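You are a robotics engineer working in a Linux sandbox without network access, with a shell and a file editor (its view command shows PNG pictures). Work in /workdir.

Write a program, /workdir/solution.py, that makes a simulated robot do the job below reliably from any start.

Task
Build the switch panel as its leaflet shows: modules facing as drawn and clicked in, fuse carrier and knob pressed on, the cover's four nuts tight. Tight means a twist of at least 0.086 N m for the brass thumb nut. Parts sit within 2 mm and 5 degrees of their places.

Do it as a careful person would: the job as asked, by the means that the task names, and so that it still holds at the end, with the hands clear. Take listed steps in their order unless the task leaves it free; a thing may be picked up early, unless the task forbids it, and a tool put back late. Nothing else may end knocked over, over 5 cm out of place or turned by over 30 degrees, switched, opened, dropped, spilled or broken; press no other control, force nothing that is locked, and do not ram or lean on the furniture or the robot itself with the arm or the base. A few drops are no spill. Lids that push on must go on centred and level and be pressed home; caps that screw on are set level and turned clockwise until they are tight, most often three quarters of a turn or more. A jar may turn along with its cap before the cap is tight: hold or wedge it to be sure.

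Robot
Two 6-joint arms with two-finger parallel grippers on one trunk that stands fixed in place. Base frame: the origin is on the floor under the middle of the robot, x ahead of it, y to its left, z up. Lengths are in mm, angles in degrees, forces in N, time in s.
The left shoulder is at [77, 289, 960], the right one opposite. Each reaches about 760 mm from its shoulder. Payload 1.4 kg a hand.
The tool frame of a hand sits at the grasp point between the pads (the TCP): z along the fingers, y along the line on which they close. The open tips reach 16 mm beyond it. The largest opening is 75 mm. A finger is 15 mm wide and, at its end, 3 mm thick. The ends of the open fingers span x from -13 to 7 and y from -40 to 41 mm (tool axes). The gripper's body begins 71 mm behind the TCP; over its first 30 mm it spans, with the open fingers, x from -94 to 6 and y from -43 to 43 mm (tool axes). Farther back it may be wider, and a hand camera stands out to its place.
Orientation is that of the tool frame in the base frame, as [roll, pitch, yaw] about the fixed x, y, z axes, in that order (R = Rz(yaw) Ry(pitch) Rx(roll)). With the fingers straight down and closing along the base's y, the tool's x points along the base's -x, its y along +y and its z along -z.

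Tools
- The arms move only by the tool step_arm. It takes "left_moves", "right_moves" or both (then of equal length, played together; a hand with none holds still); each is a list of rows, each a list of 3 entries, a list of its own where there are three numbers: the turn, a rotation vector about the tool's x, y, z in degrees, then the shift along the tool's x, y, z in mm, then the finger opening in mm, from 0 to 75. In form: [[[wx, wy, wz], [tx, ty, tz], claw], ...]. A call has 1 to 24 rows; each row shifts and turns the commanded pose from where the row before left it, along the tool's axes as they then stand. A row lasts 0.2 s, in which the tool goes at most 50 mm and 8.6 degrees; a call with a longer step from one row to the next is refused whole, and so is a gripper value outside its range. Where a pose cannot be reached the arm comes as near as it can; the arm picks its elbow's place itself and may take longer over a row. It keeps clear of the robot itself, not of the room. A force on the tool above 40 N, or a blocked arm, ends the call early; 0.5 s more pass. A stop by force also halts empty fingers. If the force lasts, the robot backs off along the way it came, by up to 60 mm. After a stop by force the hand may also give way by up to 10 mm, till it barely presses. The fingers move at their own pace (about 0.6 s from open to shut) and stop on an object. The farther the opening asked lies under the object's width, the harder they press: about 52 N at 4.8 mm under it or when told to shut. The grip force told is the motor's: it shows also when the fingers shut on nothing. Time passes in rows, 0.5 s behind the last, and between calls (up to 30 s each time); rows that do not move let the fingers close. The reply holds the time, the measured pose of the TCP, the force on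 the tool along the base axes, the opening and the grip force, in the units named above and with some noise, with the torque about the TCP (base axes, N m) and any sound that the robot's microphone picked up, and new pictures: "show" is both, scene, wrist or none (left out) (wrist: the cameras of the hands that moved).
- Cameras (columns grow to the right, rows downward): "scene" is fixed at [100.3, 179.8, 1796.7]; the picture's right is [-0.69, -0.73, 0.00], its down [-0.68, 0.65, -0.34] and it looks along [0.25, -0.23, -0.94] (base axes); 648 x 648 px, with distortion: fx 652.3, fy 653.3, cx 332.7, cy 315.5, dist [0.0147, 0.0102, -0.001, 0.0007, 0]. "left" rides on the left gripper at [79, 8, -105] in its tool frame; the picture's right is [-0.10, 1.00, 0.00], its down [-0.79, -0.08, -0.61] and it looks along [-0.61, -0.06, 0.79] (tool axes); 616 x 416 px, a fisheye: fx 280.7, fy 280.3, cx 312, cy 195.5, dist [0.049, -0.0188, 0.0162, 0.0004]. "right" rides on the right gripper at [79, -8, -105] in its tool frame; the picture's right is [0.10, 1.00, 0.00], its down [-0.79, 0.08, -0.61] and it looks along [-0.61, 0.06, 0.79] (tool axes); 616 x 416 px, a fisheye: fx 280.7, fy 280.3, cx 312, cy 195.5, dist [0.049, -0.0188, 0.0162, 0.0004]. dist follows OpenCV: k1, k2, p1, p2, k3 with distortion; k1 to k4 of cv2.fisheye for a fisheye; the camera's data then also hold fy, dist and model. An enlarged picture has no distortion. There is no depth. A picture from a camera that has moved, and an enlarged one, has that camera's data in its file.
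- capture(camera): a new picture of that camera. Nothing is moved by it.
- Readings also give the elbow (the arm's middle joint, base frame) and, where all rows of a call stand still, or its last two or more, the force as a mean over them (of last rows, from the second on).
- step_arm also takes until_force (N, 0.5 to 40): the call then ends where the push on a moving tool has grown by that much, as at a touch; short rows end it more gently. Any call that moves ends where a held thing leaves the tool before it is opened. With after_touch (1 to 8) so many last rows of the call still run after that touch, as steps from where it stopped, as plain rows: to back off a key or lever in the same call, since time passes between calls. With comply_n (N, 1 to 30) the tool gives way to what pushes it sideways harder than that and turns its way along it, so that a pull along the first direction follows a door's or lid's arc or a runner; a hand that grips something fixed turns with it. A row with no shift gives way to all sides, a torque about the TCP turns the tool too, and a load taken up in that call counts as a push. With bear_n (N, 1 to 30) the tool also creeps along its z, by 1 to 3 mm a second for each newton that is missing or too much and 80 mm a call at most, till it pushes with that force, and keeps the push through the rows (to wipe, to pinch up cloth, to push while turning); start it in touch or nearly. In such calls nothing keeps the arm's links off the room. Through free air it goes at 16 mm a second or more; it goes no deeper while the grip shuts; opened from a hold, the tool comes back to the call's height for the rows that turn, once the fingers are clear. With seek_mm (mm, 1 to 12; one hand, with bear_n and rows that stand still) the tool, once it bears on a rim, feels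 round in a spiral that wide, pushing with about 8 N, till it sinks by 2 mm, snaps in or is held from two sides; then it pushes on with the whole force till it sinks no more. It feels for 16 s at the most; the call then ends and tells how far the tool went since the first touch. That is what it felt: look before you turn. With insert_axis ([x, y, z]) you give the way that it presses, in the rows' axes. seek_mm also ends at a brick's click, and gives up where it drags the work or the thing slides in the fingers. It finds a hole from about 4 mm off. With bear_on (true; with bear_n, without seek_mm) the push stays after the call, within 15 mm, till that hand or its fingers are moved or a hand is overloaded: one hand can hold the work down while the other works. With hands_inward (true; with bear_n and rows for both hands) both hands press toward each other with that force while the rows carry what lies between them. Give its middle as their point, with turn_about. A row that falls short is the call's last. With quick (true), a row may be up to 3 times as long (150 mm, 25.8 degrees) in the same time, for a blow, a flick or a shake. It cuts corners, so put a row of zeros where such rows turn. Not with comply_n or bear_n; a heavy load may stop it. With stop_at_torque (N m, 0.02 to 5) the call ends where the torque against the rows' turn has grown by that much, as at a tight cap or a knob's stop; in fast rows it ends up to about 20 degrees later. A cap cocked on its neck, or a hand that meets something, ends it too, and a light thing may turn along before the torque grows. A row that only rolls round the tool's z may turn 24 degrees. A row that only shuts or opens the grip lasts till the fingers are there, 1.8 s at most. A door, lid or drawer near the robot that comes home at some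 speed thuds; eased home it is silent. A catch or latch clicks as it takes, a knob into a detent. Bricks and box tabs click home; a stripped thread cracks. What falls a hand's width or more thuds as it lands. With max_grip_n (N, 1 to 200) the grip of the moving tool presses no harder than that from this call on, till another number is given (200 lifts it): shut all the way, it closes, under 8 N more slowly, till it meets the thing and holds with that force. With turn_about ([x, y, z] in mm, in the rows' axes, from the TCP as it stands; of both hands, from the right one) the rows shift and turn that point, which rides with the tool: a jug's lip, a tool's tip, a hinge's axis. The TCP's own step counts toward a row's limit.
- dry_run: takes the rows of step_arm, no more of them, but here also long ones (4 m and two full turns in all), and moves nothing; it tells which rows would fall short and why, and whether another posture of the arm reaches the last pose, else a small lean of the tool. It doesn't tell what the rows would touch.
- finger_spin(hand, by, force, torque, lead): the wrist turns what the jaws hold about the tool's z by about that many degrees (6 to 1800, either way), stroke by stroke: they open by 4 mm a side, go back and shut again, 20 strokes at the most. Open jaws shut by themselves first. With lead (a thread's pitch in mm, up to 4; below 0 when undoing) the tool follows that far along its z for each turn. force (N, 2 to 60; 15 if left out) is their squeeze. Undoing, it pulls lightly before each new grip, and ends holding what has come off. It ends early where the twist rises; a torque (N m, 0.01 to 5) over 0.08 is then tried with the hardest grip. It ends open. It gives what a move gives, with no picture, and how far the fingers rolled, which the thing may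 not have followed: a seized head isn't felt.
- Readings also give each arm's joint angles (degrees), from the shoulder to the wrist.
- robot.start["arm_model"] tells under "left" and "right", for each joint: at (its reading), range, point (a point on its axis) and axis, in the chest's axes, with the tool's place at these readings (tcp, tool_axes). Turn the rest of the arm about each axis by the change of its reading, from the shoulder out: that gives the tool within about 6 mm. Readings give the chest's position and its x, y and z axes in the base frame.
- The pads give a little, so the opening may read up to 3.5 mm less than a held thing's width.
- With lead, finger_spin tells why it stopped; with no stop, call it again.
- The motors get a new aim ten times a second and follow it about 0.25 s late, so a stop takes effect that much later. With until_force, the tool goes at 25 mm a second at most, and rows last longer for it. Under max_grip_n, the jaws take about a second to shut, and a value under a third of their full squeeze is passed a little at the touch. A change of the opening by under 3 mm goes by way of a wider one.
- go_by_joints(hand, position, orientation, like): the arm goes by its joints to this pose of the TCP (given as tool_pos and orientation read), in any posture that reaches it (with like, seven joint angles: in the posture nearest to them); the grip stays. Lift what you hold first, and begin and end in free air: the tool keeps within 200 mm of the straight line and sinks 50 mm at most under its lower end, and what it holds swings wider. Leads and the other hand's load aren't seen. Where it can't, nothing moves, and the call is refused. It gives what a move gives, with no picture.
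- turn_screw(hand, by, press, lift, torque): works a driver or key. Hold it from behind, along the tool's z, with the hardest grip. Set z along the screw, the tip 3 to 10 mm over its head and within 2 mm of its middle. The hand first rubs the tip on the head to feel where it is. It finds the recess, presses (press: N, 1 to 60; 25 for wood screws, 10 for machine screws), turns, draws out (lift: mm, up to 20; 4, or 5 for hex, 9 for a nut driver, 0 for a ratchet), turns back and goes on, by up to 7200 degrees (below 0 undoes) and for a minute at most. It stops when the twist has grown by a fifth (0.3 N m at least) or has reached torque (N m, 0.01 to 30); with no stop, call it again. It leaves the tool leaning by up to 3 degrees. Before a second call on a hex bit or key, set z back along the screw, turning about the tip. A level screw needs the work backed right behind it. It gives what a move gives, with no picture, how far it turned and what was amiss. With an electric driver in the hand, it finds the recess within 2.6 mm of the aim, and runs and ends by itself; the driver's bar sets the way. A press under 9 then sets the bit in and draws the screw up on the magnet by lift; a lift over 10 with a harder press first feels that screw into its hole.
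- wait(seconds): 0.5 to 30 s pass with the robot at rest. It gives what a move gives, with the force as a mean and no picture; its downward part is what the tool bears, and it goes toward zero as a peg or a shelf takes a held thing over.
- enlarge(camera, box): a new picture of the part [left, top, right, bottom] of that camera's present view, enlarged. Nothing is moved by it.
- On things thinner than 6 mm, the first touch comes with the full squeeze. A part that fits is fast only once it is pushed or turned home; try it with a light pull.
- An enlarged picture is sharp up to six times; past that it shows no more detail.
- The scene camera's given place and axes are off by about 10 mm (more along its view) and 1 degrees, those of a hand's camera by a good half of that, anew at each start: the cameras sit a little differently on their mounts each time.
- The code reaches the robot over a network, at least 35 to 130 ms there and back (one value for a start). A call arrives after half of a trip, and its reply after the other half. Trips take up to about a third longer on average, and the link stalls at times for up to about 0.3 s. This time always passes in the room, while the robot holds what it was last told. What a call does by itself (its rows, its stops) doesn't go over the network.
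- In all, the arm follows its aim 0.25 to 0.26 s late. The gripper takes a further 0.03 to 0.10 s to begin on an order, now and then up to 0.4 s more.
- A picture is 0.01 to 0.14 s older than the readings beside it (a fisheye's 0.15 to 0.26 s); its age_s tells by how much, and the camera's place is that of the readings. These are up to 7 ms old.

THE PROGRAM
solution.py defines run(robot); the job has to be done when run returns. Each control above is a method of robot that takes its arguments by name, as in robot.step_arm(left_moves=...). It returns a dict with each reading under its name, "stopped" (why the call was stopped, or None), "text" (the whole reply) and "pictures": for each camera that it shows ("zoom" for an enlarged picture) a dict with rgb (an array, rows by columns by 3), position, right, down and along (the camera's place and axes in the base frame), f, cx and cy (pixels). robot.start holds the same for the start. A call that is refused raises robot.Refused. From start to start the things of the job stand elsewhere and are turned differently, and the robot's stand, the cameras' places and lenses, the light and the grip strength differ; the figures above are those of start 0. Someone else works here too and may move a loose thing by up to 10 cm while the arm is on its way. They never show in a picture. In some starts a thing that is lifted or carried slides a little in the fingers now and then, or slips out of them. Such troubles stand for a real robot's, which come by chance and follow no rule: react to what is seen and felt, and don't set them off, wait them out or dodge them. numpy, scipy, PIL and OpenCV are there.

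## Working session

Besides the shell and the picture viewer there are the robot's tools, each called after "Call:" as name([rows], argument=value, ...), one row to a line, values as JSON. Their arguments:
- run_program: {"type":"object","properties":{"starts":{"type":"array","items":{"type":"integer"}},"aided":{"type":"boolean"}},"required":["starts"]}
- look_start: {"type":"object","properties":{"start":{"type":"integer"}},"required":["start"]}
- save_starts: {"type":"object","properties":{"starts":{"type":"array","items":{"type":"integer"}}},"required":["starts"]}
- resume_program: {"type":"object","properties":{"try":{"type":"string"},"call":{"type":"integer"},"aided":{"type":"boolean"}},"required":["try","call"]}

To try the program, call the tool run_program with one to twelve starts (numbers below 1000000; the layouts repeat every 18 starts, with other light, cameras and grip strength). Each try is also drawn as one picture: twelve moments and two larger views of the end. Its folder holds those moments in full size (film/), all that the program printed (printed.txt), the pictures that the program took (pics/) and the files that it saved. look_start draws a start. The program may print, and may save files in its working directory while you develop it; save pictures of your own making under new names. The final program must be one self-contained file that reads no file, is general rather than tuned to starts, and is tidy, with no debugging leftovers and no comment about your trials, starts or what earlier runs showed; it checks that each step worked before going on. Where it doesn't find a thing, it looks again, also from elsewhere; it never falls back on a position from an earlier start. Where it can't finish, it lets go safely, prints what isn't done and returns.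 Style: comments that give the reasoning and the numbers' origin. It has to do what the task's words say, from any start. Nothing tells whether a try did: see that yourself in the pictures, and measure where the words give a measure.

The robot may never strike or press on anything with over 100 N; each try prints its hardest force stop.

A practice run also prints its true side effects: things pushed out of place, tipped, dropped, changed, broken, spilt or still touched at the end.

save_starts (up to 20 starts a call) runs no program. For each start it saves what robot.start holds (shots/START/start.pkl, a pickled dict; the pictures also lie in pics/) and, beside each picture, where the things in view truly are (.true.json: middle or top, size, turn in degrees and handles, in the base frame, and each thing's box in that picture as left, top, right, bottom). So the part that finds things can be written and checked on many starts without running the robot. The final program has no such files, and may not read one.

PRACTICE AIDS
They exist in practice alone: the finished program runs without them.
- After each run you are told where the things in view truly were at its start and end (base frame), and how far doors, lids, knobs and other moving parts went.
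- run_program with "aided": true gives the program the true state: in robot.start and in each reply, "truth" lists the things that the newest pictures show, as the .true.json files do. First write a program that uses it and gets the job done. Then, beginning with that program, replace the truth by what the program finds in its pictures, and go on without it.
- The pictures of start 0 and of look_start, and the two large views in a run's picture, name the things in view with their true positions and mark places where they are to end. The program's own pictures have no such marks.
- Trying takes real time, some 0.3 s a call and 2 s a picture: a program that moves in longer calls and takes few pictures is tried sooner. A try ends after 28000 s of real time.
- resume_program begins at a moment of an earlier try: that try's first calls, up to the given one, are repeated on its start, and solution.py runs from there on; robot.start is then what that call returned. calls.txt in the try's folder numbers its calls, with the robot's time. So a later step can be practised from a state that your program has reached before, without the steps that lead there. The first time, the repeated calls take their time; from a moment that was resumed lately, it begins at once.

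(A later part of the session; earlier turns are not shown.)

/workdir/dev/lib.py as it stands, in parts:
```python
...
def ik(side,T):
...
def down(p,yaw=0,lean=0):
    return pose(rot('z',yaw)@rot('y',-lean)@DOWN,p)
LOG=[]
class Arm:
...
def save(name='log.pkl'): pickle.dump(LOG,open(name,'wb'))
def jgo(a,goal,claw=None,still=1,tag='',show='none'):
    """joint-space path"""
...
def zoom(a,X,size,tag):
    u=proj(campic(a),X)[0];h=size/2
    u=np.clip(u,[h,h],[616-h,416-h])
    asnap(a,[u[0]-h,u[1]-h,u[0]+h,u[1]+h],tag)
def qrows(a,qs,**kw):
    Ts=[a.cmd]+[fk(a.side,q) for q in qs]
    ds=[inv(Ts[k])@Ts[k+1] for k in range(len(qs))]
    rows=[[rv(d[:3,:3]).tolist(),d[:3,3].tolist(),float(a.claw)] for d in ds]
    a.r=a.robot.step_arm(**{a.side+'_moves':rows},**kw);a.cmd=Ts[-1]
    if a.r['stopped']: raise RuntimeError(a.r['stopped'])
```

```bash
cd /workdir; cat dev/models0.py; cat dev/meas.py; cat solution.py; cat dev/t2.py
```

```text
# parametric models for measuring
BRIGHT = unit(np.ones(3)); DARK = -BRIGHT; ANY = np.zeros(3)
RED = unit(np.array([0.0, -1, -1])); GREY_ON_YELLOW = np.array([0.0, 0, 1]); WARM = unit(np.array([1.0, 0, -1]))
UP = np.array([0.0, 0, 1])
def rectangle(w, l, x=0.0, y=0.0):
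    return np.array([[-w, -l], [w, -l], [w, l], [-w, l]]) / 2 + [x, y]
def circle(d, x=0.0, y=0.0, n=24):
    a = np.arange(n) * 2 * np.pi / n
    return np.c_[np.cos(a), np.sin(a)] * d / 2 + [x, y]
def at(outline, z):
    return np.c_[outline, np.zeros(len(outline)) + z]
class Model:
    def __init__(self, spacing=2.0):
        self.spacing, self.rows, self.solids, self.corners, self._edges = spacing, [], [], [], None
    def line(self, a, b, n1, n2, out, rim_step, crease_step=None, radius=0.0):
        length = np.linalg.norm(b - a)
        n = max(1, int(round(length / self.spacing)))
        key=len(self.rows)
        if hasattr(self,'counts'):
            self.k=getattr(self,'k',-1)+1
            if self.k<len(self.counts): n=self.counts[self.k]
            else: self.counts.append(n)
        for s in (np.arange(n) + 0.5) / n:
            self.rows.append((a + s * (b - a), (b - a) / length, n1, n2, out, rim_step,
                              ANY if crease_step is None else crease_step, crease_step is not None, radius, getattr(self,'cur',-1)))
    def mark(self, ring, step):
        n = unit(np.cross(ring[1] - ring[0], ring[2] - ring[1]))
        for a, b in zip(ring, np.roll(ring, -1, 0)):
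            self.line(a, b, n, n, np.cross(b - a, n), step, step)
    def block(self, outline, low, high, step, radius=0.0, top=None, bottom=True, sides=True):
        lo, hi = at(outline, low), at(outline, high)
        self.solids.append(np.unique(ConvexHull(np.r_[lo, hi]).equations.round(6), axis=0))
        self.corners.append(np.r_[lo, hi]);self.cur=len(self.solids)-1
        up = unit(np.cross(hi[1] - hi[0], hi[2] - hi[1]))
        side = unit(np.cross(np.roll(lo, -1, 0) - lo, UP))
        before = np.roll(side, 1, 0)
        inward = -(side + before) / (1 + (side * before).sum(1))[:, None] * radius
        lo, hi = lo + inward + UP * radius, hi + inward - UP * radius
        for i in range(len(lo)):
            j = (i + 1) % len(lo)
            self.line(hi[i], hi[j], up, side[i], up + side[i], step, top, radius)
            if bottom:
                self.line(lo[i], lo[j], -UP, side[i], side[i] - UP, step, None, radius)
            if sides:
                self.line(lo[i], hi[i], side[i], before[i], side[i] + before[i], step, None, radius)
        self.cur=-1
    def hole(self, outline, low, high, step, top=None):
        hi = at(outline, high)
        for a, b in zip(hi, np.roll(hi, -1, 0)):
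            wall = unit(np.cross(UP, b - a))
            self.line(a, b, UP, wall, UP + wall, step, top)
            if low is not None:
                drop = UP * (high - low)
                self.line(a - drop, b - drop, -UP, wall, wall - UP, step)
    def edges(self):
        if self._edges is None:
            names = ("point", "tangent", "n1", "n2", "out", "rim_step", "crease_step", "crease", "round", "solid")
            self._edges = {name: np.array(column) for name, column in zip(names, zip(*self.rows))}
        return self._edges
P0=dict(
 base=dict(L=270,th=3,row=36.7,sl=39,pitch=22.5,sw=19.5,ww=42,sx=119,sy=66.5,sd=5,sh=13),
 cover=dict(L=278,row=36.7,wl=181.6,ww=46.4,sx=119,sy=66.5,hd=7),
 socket=dict(W=44.5,r=.8,fb=22,bw=40,bl=38,by=9.5,bd=7.4,sx=8.5,sy=-7.5,sd=5.2),
 dimmer=dict(W=44.5,r=.8,fb=22,bw=40,bl=38,R=16.5,d=2,a0=24,sd=6),
 usb=dict(W=44.5,r=.8,fb=22,bw=40,bl=38,lx=15,ly=16,ld=3.2,fy=7,fw=15,fl=7.5,fy2=-7),
 fuse=dict(W=22,r=.5,fb=22,bw=18,bl=38,hw=10,hl=22),
 lamp=dict(W=22,r=.8,fb=22,bw=18,bl=38,lw=14,ll=26,lh=2.8,lr=.8),
 rocker=dict(W=22,r=.8,fb=22,bw=18,bl=38,kw=17,kl=36,k0=31,k1=35,mw=11,ml=5,my=-13),
 carrier=dict(W=16,r=1,fb=10,bw=9,bl=21),
 knob=dict(r=1.5,d=15),
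 nut=dict(D=19,r=.5,fb=4,hd=6,cd=11),
)
for k in ['socket','dimmer','usb']: P0[k].update(W=44.2,fb=20,bw=40.5,bl=37.6,r=1,bz=2)
for k in ['fuse','lamp','rocker']: P0[k].update(W=21.7,fb=20,bw=18,bl=37.6,r=1,bz=2)
P0['socket'].update(by=10.5,bd=8.2,sx=9.5,sy=-9.5,sd=6);P0['dimmer'].update(R=17.5);P0['usb'].update(fw=16,fl=7.5,fy=7,fy2=-7)
P0['fuse'].update(hw=11,hl=23.4,r=.5);P0['lamp'].update(lw=14,ll=26,lh=3,lr=1);P0['rocker'].update(k0=31.5,k1=35.3,mw=12,ml=5);P0['carrier'].update(fb=9,bw=10,bl=22.4,r=1.5)
P0['cover'].update(row=37,wl=181.6,ww=47.2,sy=66)
def build(kind,p,counts=None):
    class P: pass
    p_=P();p_.__dict__.update(p);p=p_
    m=Model(4.0 if kind in('base','cover') else 1.5)
    if counts is not None: m.counts=counts
    if kind=='base':
        H=49
        m.block(rectangle(p.L,165),H-p.th,H,ANY,sides=False)
        for i in range(6): m.hole(rectangle(p.sw,p.sl,(i-3.5)*p.pitch,p.row),H-p.th,H,GREY_ON_YELLOW)
        m.hole(rectangle(p.ww,p.sl,3*p.pitch,p.row),H-p.th,H,GREY_ON_YELLOW)
        for i in range(4): m.hole(rectangle(p.ww,p.sl,(2*i-3)*p.pitch,-p.row),H-p.th,H,GREY_ON_YELLOW)
        m.solids=[]
        m.spacing=1.5
        for a in(-1,1):
            for b in(-1,1): m.block(circle(p.sd,a*p.sx,b*p.sy,12),H,H+p.sh,BRIGHT,bottom=False)
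    elif kind=='cover':
        m.block(rectangle(p.L,173),0,4,WARM,sides=False);m.solids=[]
        for a in(-1,1):
            m.hole(rectangle(p.wl,p.ww,0,a*p.row),0,4,WARM)
            for b in(-1,1): m.hole(circle(p.hd,a*p.sx,b*p.sy,12),None,4,BRIGHT,BRIGHT)
    elif kind=='carrier':
        m.block(rectangle(p.W,32),p.fb,22,-WARM,p.r);m.block(rectangle(p.bw,p.bl),0,p.fb,ANY)
    elif kind=='knob':
        m.block(circle(24),0,15,DARK,p.r);m.mark(at(circle(p.d),15),BRIGHT)
    elif kind=='nut':
        m.block(circle(p.D),p.fb,14,WARM,p.r);m.block(circle(p.cd),0,p.fb,WARM);m.hole(circle(p.hd,n=12),None,14,ANY)
    else:
        m.block(rectangle(p.W,45),p.fb,30,{'usb':ANY,'fuse':ANY}.get(kind,BRIGHT),p.r)
        m.block(rectangle(p.bw,p.bl),p.bz,p.fb,DARK)
        if kind=='socket':
            m.mark(at(circle(p.bd,0,p.by,16),30),DARK)
            for a in(-1,1): m.mark(at(circle(p.sd,a*p.sx,p.sy,12),30),DARK)
        if kind=='dimmer':
            for k in(-5,-3,-1,1,3,5):
                a=np.radians(k*p.a0);m.mark(at(circle(p.d,p.R*np.sin(a),p.R*np.cos(a),8),30),DARK)
        if kind=='usb':
            m.mark(at(circle(p.ld,p.lx,p.ly,12),30),BRIGHT)
            for y in(p.fy,p.fy2): m.mark(at(rectangle(p.fw,p.fl,0,y),30.2),BRIGHT)
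        if kind=='fuse': m.hole(rectangle(p.hw,p.hl),None,30,BRIGHT)
        if kind=='lamp': m.block(rectangle(p.lw,p.ll),28,30+p.lh,RED,p.lr,bottom=False,sides=False)
        if kind=='rocker':
            z=lambda y:(p.k0+p.k1)/2-(p.k1-p.k0)*y/p.kl
            o=rectangle(p.mw,p.ml,0,p.my);m.mark(at(o,z(o[:,1])+.1),RED)
            o=rectangle(p.kw,p.kl);m.block(o,29,z(o[:,1]),ANY,0,bottom=False,sides=False)
    return m
import pickle,sys
from PIL import Image
for f in ['src/a_geom.py','src/c_vision.py','models0.py']: exec(open('/workdir/dev/'+f).read())
np.set_printoptions(precision=2,suppress=True,linewidth=160)
def draw(pic,model,T,screens=(),im=None,col=(255,0,255)):
    im=pic.rgb.copy() if im is None else im
    P=visible_edges(model,T,pic,screens)[0]
    for u in pic.project(apply(T,P)): cv2.circle(im,(int(round(u[0]*8)),int(round(u[1]*8))),6,col,-1,cv2.LINE_AA,3)
    return im
def coarse(model,T,pic,rng=24,st=1.5,yaws=(-4,-2,0,2,4),screens=()):
    best=(-1,None)
    for yw in yaws:
        T1=T@flat(0,0,0,yw)
        P,t,o,s,_=visible_edges(model,T1,pic,screens)
        k=np.linspace(0,len(P)-1,min(150,len(P))).astype(int);P,t,o,s=P[k],t[k],o[k],s[k]
        uv,n,sc=edge_normals(pic,T1,P,t,o)
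        g=np.arange(-rng,rng+.1,st);G=np.array([[a,b,0] for a in g for b in g])
        U=pic.project(apply(T1,P[None]+G[:,None]));d=st*.7*np.median(sc)
        a,b=pic.sample(U-n*d),pic.sample(U+n*d);sl=(a-b)/((a+b).mean(2,keepdims=True)/2+25)
        r=np.where(s.any(1)[None],(sl*s[None]).sum(2),np.linalg.norm(sl,axis=2))
        sc=np.clip(r,0,.4).mean(1)
        if sc.max()>best[0]: best=(sc.max(),T1@pose(p=G[sc.argmax()]))
    return best[1]
def bundle(kind,p,views,fixed=(),rounds=3,span=1.0):
    p=dict(p);names=[k for k in p if k not in fixed];counts=[]
    for it in range(rounds):
        m=build(kind,p,counts);obs=[]
        for v in views:
            P,t,o,s,keep=visible_edges(m,v['T'],v['pic'],v.get('screens',()))
            uv,n,sc=edge_normals(v['pic'],v['T'],P,t,o)
            off,st=edge_peaks(edge_responses(v['pic'],uv,n,s,int(max(3,span*np.median(sc)))+1))
            k=(st/(1+(off/(span*np.median(sc)/2))**2)).argmax(1);ar=np.arange(len(k));ok=st[ar,k]>0
            obs.append((keep[ok],o[ok],(uv+n*off[ar,k][:,None])[ok],n[ok]))
        x0=np.r_[[p[k] for k in names],np.zeros(6*len(views))]
        def res(x):
            e=build(kind,{**p,**dict(zip(names,x))},counts).edges();out=[(x[:len(names)]-x0[:len(names)])*.3]
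            for i,(v,(keep,o,uv,n)) in enumerate(zip(views,obs)):
                d=x[len(names)+6*i:][:6];T=v['T']@untwist(d)
                out.append(((v['pic'].project(apply(T,e['point'][keep]+o*e['round'][keep][:,None]))-uv)*n).sum(1));out.append(d*v.get('pull',.05))
            return np.concatenate(out)
        r=least_squares(res,x0,loss='cauchy',f_scale=.4,max_nfev=12)
        p.update(zip(names,r.x))
        for i,v in enumerate(views): v['T']=v['T']@untwist(r.x[len(names)+6*i:][:6])
    print(kind,{k:round(float(v),2) for k,v in p.items()},'median',np.median(np.abs(r.fun)).round(3))
    return p
import sys,os,time
sys.path.insert(0,'/workdir/dev')
from lib import *
def run(robot):
    try: go(robot)
    finally: save()
def go(robot):
    R=Arm(robot,'right');L=Arm(robot,'left')
    B=[379,17,789];rng=np.random.default_rng(1)
    for a,o,s in((R,L,1),(L,R,-1)):
        jgo(o,down([280,300*s,960]))
        G=down([350,17-50*s,890],30*s,8)
        jgo(a,G)
        r=robot.go_by_joints(hand=a.side,position=G[:3,3].tolist(),orientation=Rot.from_matrix(G[:3,:3]).as_euler('xyz',degrees=True).tolist());a.r=r;a.show('gbj')
        q=ik(a.side,G)
        if a is R:
          for j in range(6):
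            for sg in(1,-1):
                d=np.zeros(6);d[j]=sg*4.5
                qrows(a,[q+d/2,q+d,q+d,q+d,q+d/2,q,q]);zoom(a,B,260,f'hyst{j}_{sg}');print(j,sg,ik(a.side,a.T)-q)
          for k in range(4):
            sg=rng.choice([-1,1],6)*4
            qrows(a,[q+sg/2,q+sg,q+sg,q+sg/2,q,q]);print('before',ik(a.side,a.T)-q)
            amp=np.array([.6,1.6,-1.5,.8,1,1.3])
            qrows(a,[q+amp*(-1)**i*(1-i/12) for i in range(12) for _ in range(1+k//2)]);qrows(a,[q]);print('after',ik(a.side,a.T)-q)
            zoom(a,B,260,f'dither{k}')
        n=0
        while n<22:
            G=pose(rot('z',s*rng.uniform(-10,120))@rot('y',rng.uniform(-25,10))@rot('x',rng.uniform(-15,15))@DOWN,[rng.uniform(280,410),17-s*rng.uniform(0,170),rng.uniform(870,940)])
            if not reach(a.side,G,4,30): continue
            n+=1;jgo(a,G,tag='rand');zoom(a,B,300,'rand')
        jgo(a,down([300,-200*s,930]))
from meas import *
import lib
L=pickle.load(open('../runs/009_start13/log.pkl','rb'));D=pickle.load(open('cal13.pkl','rb'))
W=flat(379,17,740,-89)@shift(7)
P0['base'].update(L=270,th=4,row=37,sl=38.8,sw=19.3,ww=41.8,sx=119,sy=66,sh=12)
m=build('base',P0['base'])
for d in D:
    d['qq']=lib.ik(d['side'],d['T']);d['X']=inv(d['T'])@d['told']
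    d['lag']=lib.ik(d['side'],d['cmd'])-d['qq']
def grav(side,q):
    # lever arms of hand (CoM) about each joint
    f=lambda q:(lib.fk(side,q)@np.array([-44,0,-120,1]))[2]
    return np.array([(f(q+np.eye(6)[j]*.1)-f(q))/np.radians(.1) for j in range(6)])/-300
def pred(x,d):
    q=d['qq']+x[:6]+x[12:18]*grav(d['side'],d['qq'])+x[18:24]*np.tanh(d['lag']/.4)
    return lib.fk(d['side'],q)@d['X']@untwist(x[6:12])
def solve(S,sg,sb):
    sig=np.r_[[3]*6,[4]*3,[.7]*3,[sg]*6,[sb]*6]
    def res(x):
        W1=W@flat(x[24],x[25],0,x[26])
        return np.r_[np.concatenate([twist(inv(pred(x,d)@shift(0,0,130))@W1@inv(d['fit'])@shift(0,0,130))/[.5,.5,.5,.15,.15,.15] for d in S]),x[:24]/sig,x[24:]/.5]
    r=least_squares(res,np.zeros(27),loss='soft_l1');e=r.fun[:6*len(S)].reshape(-1,6)*[.5,.5,.5,.15,.15,.15]
    print(' off',r.x[:6],'cam',r.x[6:12],'\n grav',r.x[12:18],'back',r.x[18:24],r.x[24:],'\n rms',e.std(0),'max',np.abs(e).max(0));return r.x
for side in['right','left']:
    S=[d for d in D if d['side']==side and d['share']>.72]
    x=solve(S,.01,.01)
    for d,l in zip(D,L):
        if d['side']==side:
            pic=Picture(list(l['r']['pictures'].values())[0])
            f=fit_edges(m,inv(pred(x,d))@W,pic,[20,20,20,5,5,5],spans=(6,4,3,2,1,1,.6));d['fit']=f.T;d['share']=f.share
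    S=[d for d in D if d['side']==side];print([round(float(d['share']),2) for d in S])
    for sg,sb in((.01,.01),(1,.01),(1,.5)): solve(S,sg,sb)
    print(np.array([twist(d['X']) for d in S]).std(0),S[0]['X'])
pickle.dump(D,open('cal13b.pkl','wb'))
```

```bash
cd /workdir; cat dev/mont.py dev/dump.py dev/tab.py; ls shots/0 shots/0/pics; python3 -c "
import json
d=json.load(open([f for f in __import__('glob').glob('shots/3/pics/*scene.true.json')][0]))
print(json.dumps(d)[:3000])"; cat runs/009_start13/calls.txt | head -20; ls runs/009_start13 runs/009_start13/film
```

```text
import sys, numpy as np
from PIL import Image
# usage: mont.py out cols scale files...
out,cols,sc=sys.argv[1],int(sys.argv[2]),float(sys.argv[3]); fs=sys.argv[4:]
ims=[Image.open(f).convert('RGB') for f in fs]
ims=[i.resize((int(i.width*sc),int(i.height*sc)),Image.LANCZOS) for i in ims]
w=max(i.width for i in ims);h=max(i.height for i in ims)
M=Image.new('RGB',(w*cols,h*((len(ims)+cols-1)//cols)))
for k,i in enumerate(ims): M.paste(i,(w*(k%cols),h*(k//cols)))
M.save(out)
import pickle,sys,glob
from PIL import Image
L=pickle.load(open(glob.glob(f'/workdir/runs/{sys.argv[1]}*/log.pkl')[0],'rb'))
for i,l in enumerate(L):
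    p=list(l['r']['pictures'].values())[0]
    Image.fromarray(p['rgb']).save(f'/workdir/dev/v/l{i}.png');print(i,l['tag'],end='; ')
import json
for s in range(18):
    th={}
    for c in ['scene','left','right']:
        for t in json.load(open(f'shots/{s}/pics/000_{c}.true.json'))['things']:
            th[(t['name'],tuple(t['centre']))]=t
    print(s, '; '.join(f"{t['name'].split()[-2][:5] }{t['name'].split()[-1][:2]} {int(t['centre'][0])},{int(t['centre'][1])},{int(t['yaw'])}" for t in th.values()))
shots/0:
pics
start.pkl

shots/0/pics:
000_left.json
000_left.png
000_left.true.json
000_right.json
000_right.png
000_right.true.json
000_scene.json
000_scene.png
000_scene.true.json
{"time_s": 0.0, "things": [{"name": "yellow switch panel base", "centre": [504.0, 4.0, 770.0], "size": [284.0, 165.0, 61.0], "yaw": -85.0, "tilt": 0, "foot_top_z": [740.0, 801.0], "box": [181, 259, 332, 432]}, {"name": "brown cover plate", "centre": [545.0, 320.0, 754.0], "size": [278.0, 173.0, 4.0], "yaw": 0.0, "tilt": 0, "foot_top_z": [752.0, 756.0], "box": [35, 386, 219, 568]}, {"name": "grey fuse base", "centre": [517.0, -285.0, 755.0], "size": [22.0, 45.0, 30.0], "yaw": -54.0, "tilt": 0, "foot_top_z": [740.0, 770.0], "box": [343, 223, 366, 239]}, {"name": "red pilot lamp module", "centre": [405.0, -389.0, 756.0], "size": [22.0, 45.0, 33.0], "yaw": 49.0, "tilt": 0, "foot_top_z": [740.0, 773.0], "box": [424, 212, 441, 238]}, {"name": "rocker switch", "centre": [486.0, -451.0, 758.0], "size": [22.0, 45.0, 35.0], "yaw": 142.0, "tilt": 0, "foot_top_z": [740.0, 775.0], "box": [406, 171, 431, 190]}, {"name": "rocker switch", "centre": [657.0, -259.0, 758.0], "size": [22.0, 45.0, 35.0], "yaw": -85.0, "tilt": 0, "foot_top_z": [740.0, 775.0], "box": [279, 189, 302, 213]}, {"name": "rocker switch",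 "centre": [579.0, -436.0, 758.0], "size": [22.0, 45.0, 35.0], "yaw": -97.0, "tilt": 0, "foot_top_z": [740.0, 775.0], "box": [365, 148, 388, 174]}, {"name": "rocker switch", "centre": [620.0, -320.0, 758.0], "size": [22.0, 45.0, 35.0], "yaw": 69.0, "tilt": 0, "foot_top_z": [740.0, 775.0], "box": [314, 176, 334, 203]}, {"name": "dimmer module", "centre": [653.0, -403.0, 760.0], "size": [44.0, 45.0, 40.0], "yaw": -96.0, "tilt": 0, "foot_top_z": [740.0, 780.0], "box": [322, 136, 353, 168]}, {"name": "black usb module", "centre": [478.0, -370.0, 755.0], "size": [44.0, 45.0, 30.0], "yaw": -176.0, "tilt": 0, "foot_top_z": [740.0, 770.0], "box": [381, 195, 412, 228]}, {"name": "three-pin socket module", "centre": [405.0, -239.0, 755.0], "size": [44.0, 45.0, 30.0], "yaw": -3.0, "tilt": 0, "foot_top_z": [740.0, 770.0], "box": [370, 264, 402, 298]}, {"name": "three-pin socket module", "centre": [554.0, -350.0, 755.0], "size": [44.0, 45.0, 30.0], "yaw": -173.0, "tilt": 0, "foot_top_z": [740.0, 770.0], "box": [344, 181, 375, 213]}, {"name": "three-pin socket module", "centre": [538.0, -211.0, 755.0], "size": [44.0, 45.0, 30.0], "yaw": -75.0, "tilt": 0, "foot_top_z": [740.0, 770.0], "box": [307, 237, 338, 268]}, {"name": "blue fuse carrier", "centre": [728.0, -386.0, 751.0], "size": [16.0, 32.0, 22.0], "yaw": 74.0, "tilt": 0, "foot_top_z": [740.0, 762.0], "box": [296, 130, 311, 148]}, {"name": "black dimmer knob", "centre": [603.0, -484.0, 747.0], "size": [24.0, 24.0, 15.0], "yaw": 171.0, "tilt": 0, "foot_top_z": [740.0, 755.0], "box": [374, 134, 387, 148]}, {"name": "brass thumb nut", "centre": [382.0, 35.0, 747.0], "size": [19.0, 19.0, 14.0], "yaw": 80.0, "tilt": 0, "foot_top_z": [740.0, 754.0], "box": [300, 398, 310, 407]}]}
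1 2.7 s step_arm
2 4.7 s step_arm
3 5.4 s go_by_joints
4 7.4 s step_arm
5 7.4 s enlarge
6 9.4 s step_arm
7 9.4 s enlarge
8 11.4 s step_arm
9 11.4 s enlarge
10 13.4 s step_arm
11 13.4 s enlarge
12 15.4 s step_arm
13 15.4 s enlarge
14 17.4 s step_arm
15 17.5 s enlarge
16 19.4 s step_arm
17 19.5 s enlarge
18 21.5 s step_arm
19 21.5 s enlarge
20 23.5 s step_arm
runs/009_start13:
calls.txt
film
film.png
log.pkl
pics
printed.txt
solution.py

runs/009_start13/film:
00_0s.png
01_11s.png
02_30s.png
03_41s.png
04_56s.png
05_68s.png
06_88s.png
07_99s.png
08_114s.png
09_131s.png
10_158s.png
11_172s.png
```

View /workdir/start0/pics/000_scene.png

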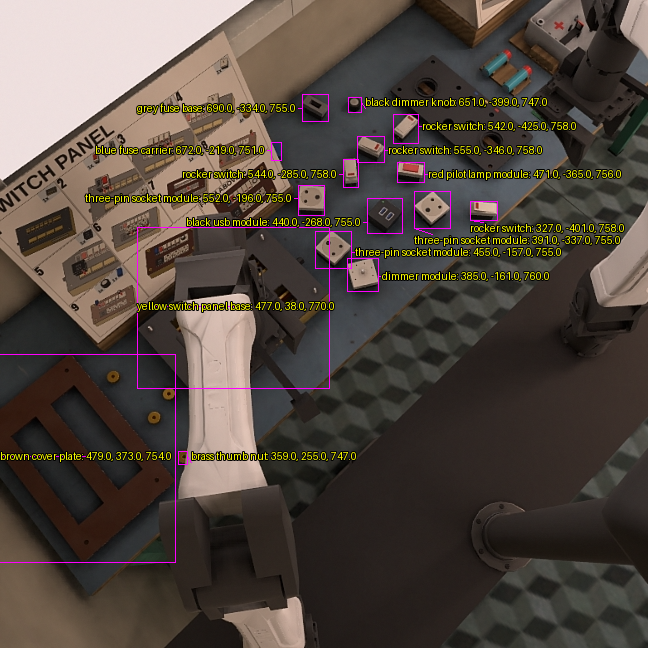

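```bash
cd /workdir; python3 dev/dump.py 007; echo; python3 dev/tab.py | cut -c1-420
```

```text
0 base0; 1 base1; 2 base2; 3 base3; 4 base4; 5 base5; 6 base6; 7 dimmer module; 8 dimmer module; 9 black usb module; 10 black usb module; 11 three-pin socket module; 12 three-pin socket module; 13 grey fuse base; 14 grey fuse base; 15 red pilot lamp module; 16 red pilot lamp module; 17 rocker switch; 18 rocker switch; 19 blue fuse carrier; 20 blue fuse carrier; 21 black dimmer knob; 22 black dimmer knob; 23 brass thumb nut; 24 brass thumb nut; 25 Lbase0; 26 Lbase1; 27 Lbase2; 28 cov0; 29 cov1; 30 cov2; 31 cov3; 32 fingleft75; 33 fingleft45; 34 fingleft20; 35 fingleft0; 36 fingright75; 37 fingright45; 38 fingright20; 39 fingright0; 
0 panelba 477,38,89; coverpl 479,373,0; fuseba 690,-334,104; lampmo 471,-365,126; rockesw 544,-285,-129; rockesw 555,-346,-73; rockesw 327,-401,132; rockesw 542,-425,5; dimmemo 385,-161,-120; usbmo 440,-268,-83; sockemo 391,-337,-3; sockemo 455,-157,-85; sockemo 552,-196,133; fuseca 672,-219,-129; dimmekn 651,-399,45; thumbnu 359,255,-101
1 panelba 431,89,-91; coverpl 434,424,1; fuseba 582,-168,-105; lampmo 306,-23,155; rockesw 475,-343,-60; rockesw 426,-146,64; rockesw 638,-177,-180; rockesw 608,-234,-82; dimmemo 336,-155,82; usbmo 371,-337,-72; sockemo 312,-252,72; sockemo 409,-215,-52; sockemo 515,-212,-87; fuseca 587,-277,-109; dimmekn 443,-279,177; thumbnu 275,40,-34
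2 panelba 370,56,-88; coverpl 481,348,3; fuseba 599,-365,44; lampmo 442,-312,75; rockesw 372,-252,-85; rockesw 311,-391,-7; rockesw 595,-310,-89; rockesw 426,-385,96; dimmemo 370,-327,-18; usbmo 525,-298,-134; sockemo 290,-215,-95; sockemo 291,-321,-120; sockemo 401,-190,-60; fuseca 574,-220,-35; dimmekn 369,-424,85; thumbnu 246,-36,-44
3 panelba 504,4,-85; coverpl 545,320,0; fuseba 517,-285,-54; lampmo 405,-389,49; rockesw 486,-451,142; rockesw 657,-259,-85; rockesw 579,-436,-97; rockesw 620,-320,69; dimmemo 653,-403,-96; usbmo 478,-370,-176; sockemo 405,-239,-3; sockemo 554,-350,-173; sockemo 538,-211,-75; fuseca 728,-386,74; dimmekn 603,-484,171; thumbnu 382,35,80
4 panelba 529,35,-92; coverpl 582,362,2; fuseba 761,-255,-64; lampmo 533,-167,169; rockesw 498,-436,-86; rockesw 743,-438,-50; rockesw 419,-274,-95; rockesw 628,-363,68; dimmemo 496,-272,44; usbmo 668,-233,72; sockemo 406,-208,-2; sockemo 386,-404,81; sockemo 744,-332,-102; fuseca 553,-376,-36; dimmekn 604,-186,-137; thumbnu 487,230,160
5 panelba 401,-19,109; coverpl 476,309,-1; fuseba 508,-430,-20; lampmo 324,-460,49; rockesw 371,-371,153; rockesw 443,-424,5; rockesw 568,-273,-15; rockesw 519,-324,167; dimmemo 387,-289,44; usbmo 304,-315,7; sockemo 296,-240,-143; sockemo 302,-392,-69; sockemo 638,-276,102; fuseca 637,-391,-10; dimmekn 447,-253,0; thumbnu 343,174,-47
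6 panelba 474,-18,-90; coverpl 495,320,0; fuseba 406,-378,22; lampmo 350,-380,143; rockesw 647,-271,139; rockesw 542,-467,141; rockesw 687,-371,44; rockesw 588,-386,-98; dimmemo 341,-16,-60; usbmo 493,-302,-173; sockemo 344,-158,2; sockemo 351,-312,-86; sockemo 463,-208,80; fuseca 374,-235,157; dimmekn 335,-483,-176; thumbnu 342,-99,-163
7 panelba 530,24,-91; coverpl 621,373,-1; fuseba 633,-330,177; lampmo 392,-192,-89; rockesw 492,-348,-179; rockesw 698,-231,-30; rockesw 576,-218,163; rockesw 582,-404,180; dimmemo 493,-167,90; usbmo 390,-55,177; sockemo 426,-413,55; sockemo 510,-268,-139; sockemo 701,-392,99; fuseca 691,-296,-97; dimmekn 419,-328,58; thumbnu 383,48,48
8 panelba 532,40,-92; coverpl 558,365,1; fuseba 640,-210,88; lampmo 407,-419,-82; rockesw 458,-162,-153; rockesw 595,-390,140; rockesw 554,-320,-81; rockesw 575,-263,15; dimmemo 398,-109,-96; usbmo 391,-278,-155; sockemo 400,-39,178; sockemo 476,-369,153; sockemo 485,-257,-3; fuseca 748,-369,64; dimmekn 741,-268,-108; thumbnu 510,217,140
9 panelba 383,-6,-87; coverpl 403,315,-5; fuseba 548,-478,-81; lampmo 364,-196,-82; rockesw 367,-284,95; rockesw 457,-347,101; rockesw 568,-387,120; rockesw 442,-200,-68; dimmemo 490,-413,-43; usbmo 277,-293,-107; sockemo 441,-286,-59; sockemo 348,-406,-122; sockemo 553,-289,10; fuseca 243,-171,144; dimmekn 287,-446,-9; thumbnu 259,76,-16
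10 panelba 488,42,-90; coverpl 522,356,-2; fuseba 431,-430,-62; lampmo 438,-314,-81; rockesw 516,-266,120; rockesw 501,-332,-148; rockesw 607,-329,156; rockesw 700,-339,117; dimmemo 464,-175,-58; usbmo 361,-286,-52; sockemo 369,-177,100; sockemo 338,-416,52; sockemo 543,-150,91; fuseca 428,-374,128; dimmekn 705,-219,-145; thumbnu 328,49,145
11 panelba 427,40,-86; coverpl 462,369,-4; fuseba 476,-229,-105; lampmo 299,-389,-22; rockesw 295,-288,-35; rockesw 628,-259,-176; rockesw 403,-425,-105; rockesw 637,-360,-81; dimmemo 283,-12,-98; usbmo 369,-349,-11; sockemo 330,-197,-163; sockemo 447,-169,93; sockemo 558,-267,173; fuseca 591,-411,-33; dimmekn 522,-340,72; thumbnu 385,244,-173
12 panelba 470,37,-90; coverpl 524,373,-4; fuseba 381,-432,83; lampmo 422,-140,73; rockesw 628,-359,-73; rockesw 670,-214,71; rockesw 538,-209,83; rockesw 556,-411,-90; dimmemo 332,-92,-12; usbmo 361,-360,29; sockemo 398,-216,66; sockemo 334,-9,40; sockemo 509,-334,-20; fuseca 468,-191,-14; dimmekn 548,-139,-42; thumbnu 360,188,119
13 panelba 379,17,-89; coverpl 432,364,-2; fuseba 603,-264,-173; lampmo 339,-420,-118; rockesw 570,-394,-83; rockesw 500,-324,-86; rockesw 485,-234,-157; rockesw 458,-367,-101; dimmemo 333,-181,-100; usbmo 275,-282,-87; sockemo 251,-210,-3; sockemo 295,-347,-10; sockemo 249,-122,-85; fuseca 396,-181,-121; dimmekn 340,-253,-159; thumbnu 247,39,-12
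14 panelba 446,143,-74; coverpl 560,463,1; fuseba 538,-211,94; lampmo 623,-242,100; rockesw 365,-289,-118; rockesw 617,-325,99; rockesw 621,-149,100; rockesw 459,-164,154; dimmemo 537,-318,-96; usbmo 381,-168,-93; sockemo 453,-95,-1; sockemo 437,-250,-170; sockemo 534,-126,-102; fuseca 688,-287,96; dimmekn 424,-334,38; thumbnu 318,386,-53
15 panelba 520,37,-90; coverpl 536,369,-1; fuseba 540,-187,62; lampmo 649,-360,-173; rockesw 744,-335,-23; rockesw 642,-264,63; rockesw 407,-344,-106; rockesw 575,-415,108; dimmemo 386,6,163; usbmo 474,-187,-83; sockemo 433,-276,-16; sockemo 457,-405,175; sockemo 393,-109,178; fuseca 551,-254,82; dimmekn 619,-158,94; thumbnu 434,242,6
16 panelba 433,7,-92; coverpl 480,323,0; fuseba 313,-422,-74; lampmo 307,-347,-62; rockesw 481,-358,179; rockesw 382,-294,102; rockesw 464,-426,73; rockesw 537,-295,121; dimmemo 402,-188,-107; usbmo 303,-140,175; sockemo 330,-229,11; sockemo 543,-412,4; sockemo 450,-290,-97; fuseca 594,-333,-104; dimmekn 524,-213,-59; thumbnu 296,-72,121
17 panelba 370,87,-90; coverpl 393,407,1; fuseba 424,-208,-10; lampmo 244,-24,127; rockesw 603,-348,106; rockesw 428,-363,64; rockesw 442,-103,46; rockesw 565,-166,-76; dimmemo 365,-217,-84; usbmo 251,-264,49; sockemo 227,66,-7; sockemo 323,-134,29; sockemo 487,-275,31; fuseca 553,-295,147; dimmekn 615,-237,-2; thumbnu 259,216,5
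```

```bash
cd /workdir/dev/v; python3 ../mont.py a.png 4 0.55 l0.png l1.png l3.png l5.png l7.png l9.png l11.png l13.png l17.png l19.png l21.png l23.png l28.png l36.png l38.png l39.png
```

```text
(no output)
```

View /workdir/dev/v/a.png

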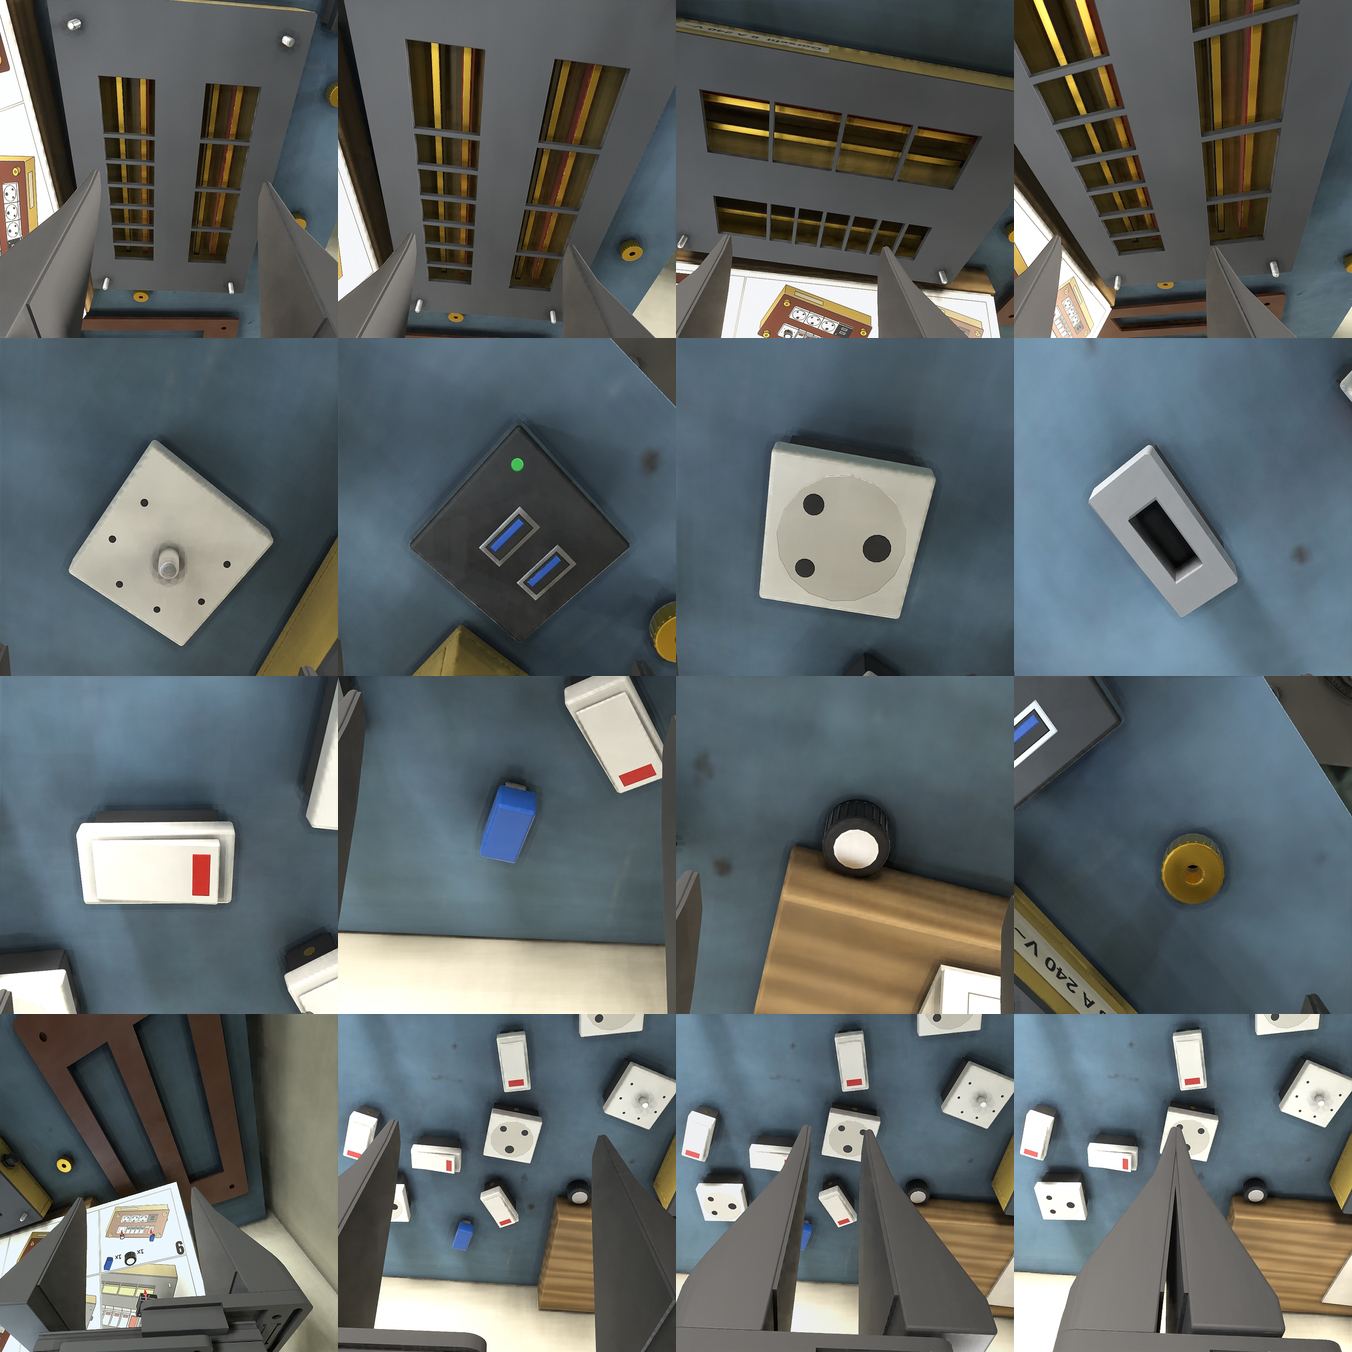

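```bash
cd /workdir; python3 dev/dump.py 005; echo; cat runs/005_start16/solution.py | head -40
```

```text
0 yellow switch panel base; 1 brown cover plate; 2 grey fuse base; 3 red pilot lamp module; 4 rocker switch; 5 dimmer module; 6 black usb module; 7 three-pin socket module; 8 blue fuse carrier; 9 black dimmer knob; 10 brass thumb nut; 
import sys,os,time
sys.path.insert(0,'/workdir/dev')
from lib import *
def run(robot):
    p=robot.start['pictures']['scene']
    seen=set()
    for t in robot.start['truth']:
        if t['name'] in seen: continue
        seen.add(t['name'])
        u=proj(p,t['centre'])[0]
        if 50<u[0]<600 and 50<u[1]<600:
            snap(robot,'scene',[u[0]-54,u[1]-54,u[0]+54,u[1]+54],tag=t['name'])
    save()
```

```bash
cd /workdir; cat > solution.py <<'EOF'
import sys,os,time
sys.path.insert(0,'/workdir/dev')
from lib import *
DATA=[]
def run(robot):
    try: go(robot)
    finally: save();pickle.dump(DATA,open('data.pkl','wb'))
def sync(a,G):
    q=ik(a.side,G)
    a.r=a.robot.go_by_joints(hand=a.side,position=G[:3,3].tolist(),orientation=Rot.from_matrix(G[:3,:3]).as_euler('xyz',degrees=True).tolist(),like=np.insert(q,2,0).tolist());a.cmd=G.copy()
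def rec(a,tag):
    DATA.append(dict(tag=tag,side=a.side,aim=ik(a.side,a.cmd),q=ik(a.side,a.T),F=np.r_[a.r[a.side+'_wrist_force'],a.r[a.side+'_moment']],t=a.r['time']))
def go(robot):
    R=Arm(robot,'right');L=Arm(robot,'left');rng=np.random.default_rng(1)
    sync(L,down([280,300,960]));sync(R,down([280,-300,960]))
    for G in (down([400,-100,860],30,0),down([300,-300,860],0,0),down([590,-300,860],0,35)):
        jgo(R,G);q=ik('right',G)
        # slow triangle wave on all joints
        for k in list(range(0,13))+list(range(11,-13,-1))+list(range(-11,13)):
            qrows(R,[q+k*np.array([.1,.25,.25,.2,.2,.25])]);rec(R,'tri')
        for k in range(4):
            R.r=robot.wait(seconds=2);rec(R,'wait')
    # views of the right hand
    jgo(R,down([330,-100,930]))
    jgo(L,down([300,170,900],-90,42))
    for yaw,claw in((0,75),(0,0),(0,45),(90,75),(90,45),(90,0),(135,45),(-60,45)):
        jgo(R,down([300,-20,870],yaw),claw,still=4)
        zoom(L,[300,-20,940],260,f'y{yaw}c{claw}');LOG[-1]['other']=R.T;LOG[-1]['ow']=R.r['right_grip_width']
        zoom(L,[300,-20,885],110,f'y{yaw}c{claw}');LOG[-1]['other']=R.T;LOG[-1]['ow']=R.r['right_grip_width']
EOF
python3 - <<'EOF'
import sys;sys.path.insert(0,'/workdir/dev')
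from lib import *
print(ik('left',down([300,170,900],-90,42)))
for y in (0,90,135,-60): print(ik('right',down([300,-20,870],y)))
print(ik('right',down([590,-300,860],0,35)))
EOF
```

```text
[ 12.09  -4.55 131.03  42.84  49.13 -73.92]
[44.59 31.5  89.52 58.99 90.   44.59]
[ 53.47  32.44  88.03  59.53  90.   -36.53]
[ 56.12  26.46  97.25  56.29  90.   -78.88]
[ 42.72  22.77 102.66  54.57  90.   102.72]
[ 0.   39.86 82.53 22.61 90.   -0.  ]
```

Call:
run_program(starts=[3])

```text
start 3: the program ran to its end; ended at 225 s after 227 calls; force stops 0; side effects: none; picture: runs/010_start3/film.png
truly, at the start (base frame, mm): yellow switch panel base middle [504.0, 4.0, 770.0], turned -85.0 degrees; brown cover plate middle [545.0, 320.0, 754.0], turned 0.0 degrees; grey fuse base middle [517.0, -285.0, 755.0], turned -54.0 degrees; red pilot lamp module middle [405.0, -389.0, 756.0], turned 49.0 degrees; rocker switch middle [486.0, -451.0, 758.0], turned 142.0 degrees; rocker switch middle [657.0, -259.0, 758.0], turned -85.0 degrees; rocker switch middle [579.0, -436.0, 758.0], turned -97.0 degrees; rocker switch middle [620.0, -320.0, 758.0], turned 69.0 degrees; dimmer module middle [653.0, -403.0, 760.0], turned -96.0 degrees; black usb module middle [478.0, -370.0, 755.0], turned -176.0 degrees; three-pin socket module middle [405.0, -239.0, 755.0], turned -3.0 degrees; three-pin socket module middle [554.0, -350.0, 755.0], turned -173.0 degrees; three-pin socket module middle [538.0, -211.0, 755.0], turned -75.0 degrees; blue fuse carrier middle [728.0, -386.0, 751.0], turned 74.0 degrees; black dimmer knob middle [603.0, -484.0, 747.0], turned 171.0 degrees; brass thumb nut middle [382.0, 35.0, 747.0], turned 80.0 degrees
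truly, at the end (base frame, mm): yellow switch panel base middle [504.0, 4.0, 770.0], turned -85.0 degrees; brown cover plate middle [545.0, 320.0, 754.0], turned 0.0 degrees; grey fuse base middle [517.0, -285.0, 755.0], turned -54.0 degrees; red pilot lamp module middle [405.0, -389.0, 756.0], turned 49.0 degrees; rocker switch middle [486.0, -451.0, 758.0], turned 142.0 degrees; rocker switch middle [657.0, -259.0, 758.0], turned -85.0 degrees; rocker switch middle [579.0, -436.0, 758.0], turned -97.0 degrees; rocker switch middle [620.0, -320.0, 758.0], turned 69.0 degrees; dimmer module middle [653.0, -403.0, 760.0], turned -96.0 degrees; black usb module middle [478.0, -370.0, 755.0], turned -176.0 degrees; three-pin socket module middle [405.0, -239.0, 755.0], turned -3.0 degrees; three-pin socket module middle [554.0, -350.0, 755.0], turned -173.0 degrees; three-pin socket module middle [538.0, -211.0, 755.0], turned -75.0 degrees; blue fuse carrier middle [728.0, -386.0, 751.0], turned 74.0 degrees; black dimmer knob middle [603.0, -484.0, 747.0], turned 171.0 degrees; brass thumb nut middle [382.0, 35.0, 747.0], turned 80.0 degrees
 t=5.2 right p=[ 394.4 -102.2  862.4] err=[-5.6 -2.2  2.4] rot=[0.22 0.82 0.4 ] q=[30.3 40.1 77.4 63.1 89.4 -0.1] F=[-3.5, -1.8, -0.9] w=74.8 g=0.1 None
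 t=68.3 right p=[ 298.  -299.6  859.1] err=[-2.   0.4 -0.9] rot=[-0.8   0.9  -0.19] q=[  0.5   9.8 122.8  48.3  90.7   0.6] F=[2.7, 0.1, -0.3] w=74.8 g=0.1 None
 t=131.7 right p=[ 583.1 -297.7  865.3] err=[-6.9  2.3  5.3] rot=[-0.25  0.6  -0.27] q=[ 0.4 38.4 83.5 23.7 90.6  0.4] F=[-3.2, 0.4, 0.7] w=74.8 g=0.1 None
 t=195.9 right p=[ 335.6 -100.   924.7] err=[ 5.6  0.  -5.3] rot=[-0.4 -0.4  0.5] q=[32.3 23.9 88.1 67.9 90.5 31.8] F=[3.0, 1.6, 0.7] w=74.8 g=0.1 None
 t=199.3 left p=[301.3 174.1 898. ] err=[ 1.3  4.1 -2. ] rot=[1.28 1.23 1.14] q=[ 11.8  -3.6 130.2  43.7  50.3 -73.1] F=[2.4, 0.4, 0.1] w=74.9 g=0.1 None
 t=201.4 right p=[303.  -20.5 875.3] err=[ 3.  -0.5  5.3] rot=[ 0.3 -0.8  0.3] q=[44.4 30.8 89.2 59.2 90.4 44.1] F=[0.6, -0.2, 1.9] w=74.8 g=0.1 None
 t=203.6 right p=[303.1 -20.8 875.1] err=[ 3.1 -0.8  5.1] rot=[ 0.3 -0.8  0.3] q=[44.4 30.8 89.2 59.2 90.3 44.1] F=[-0.4, -0.8, -0.4] w=0.1 g=38.1 None
 t=205.9 right p=[303.1 -20.9 874.9] err=[ 3.1 -0.9  4.9] rot=[ 0.2 -0.7  0.3] q=[44.4 30.9 89.2 59.2 90.3 44.1] F=[-0.3, -1.4, 0.8] w=45.0 g=0.1 None
 t=210.0 right p=[300.4 -23.5 872.8] err=[ 0.4 -3.5  2.8] rot=[-0.  -0.5 -0.8] q=[ 53.2  31.4  88.9  59.3  90.4 -36. ] F=[-1.9, -3.5, -0.7] w=74.9 g=0.0 None
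 t=212.1 right p=[300.7 -23.1 872.8] err=[ 0.7 -3.1  2.8] rot=[ 0.1 -0.5 -0.5] q=[ 53.2  31.5  88.9  59.2  90.3 -36.3] F=[-1.5, -2.9, 0.5] w=45.1 g=0.0 None
 t=214.2 right p=[300.7 -23.  872.9] err=[ 0.7 -3.   2.9] rot=[ 0.1 -0.6 -0.4] q=[ 53.3  31.5  88.9  59.3  90.4 -36.3] F=[-1.1, -2.7, -0.7] w=0.0 g=42.1 None
 t=217.1 right p=[302.6 -23.7 864.2] err=[ 2.6 -3.7 -5.8] rot=[-1.27  0.44 -1.11] q=[ 55.6  27.9  96.6  56.7  90.4 -78.3] F=[2.6, 3.3, -0.1] w=44.5 g=0.1 None
 t=224.4 right p=[298.8 -20.2 864.5] err=[-1.2 -0.2 -5.5] rot=[-0.94  0.61  1.1 ] q=[ 43.   24.1 102.1  54.9  90.3 101.9] F=[1.1, 1.3, 0.1] w=44.5 g=0.1 None
```

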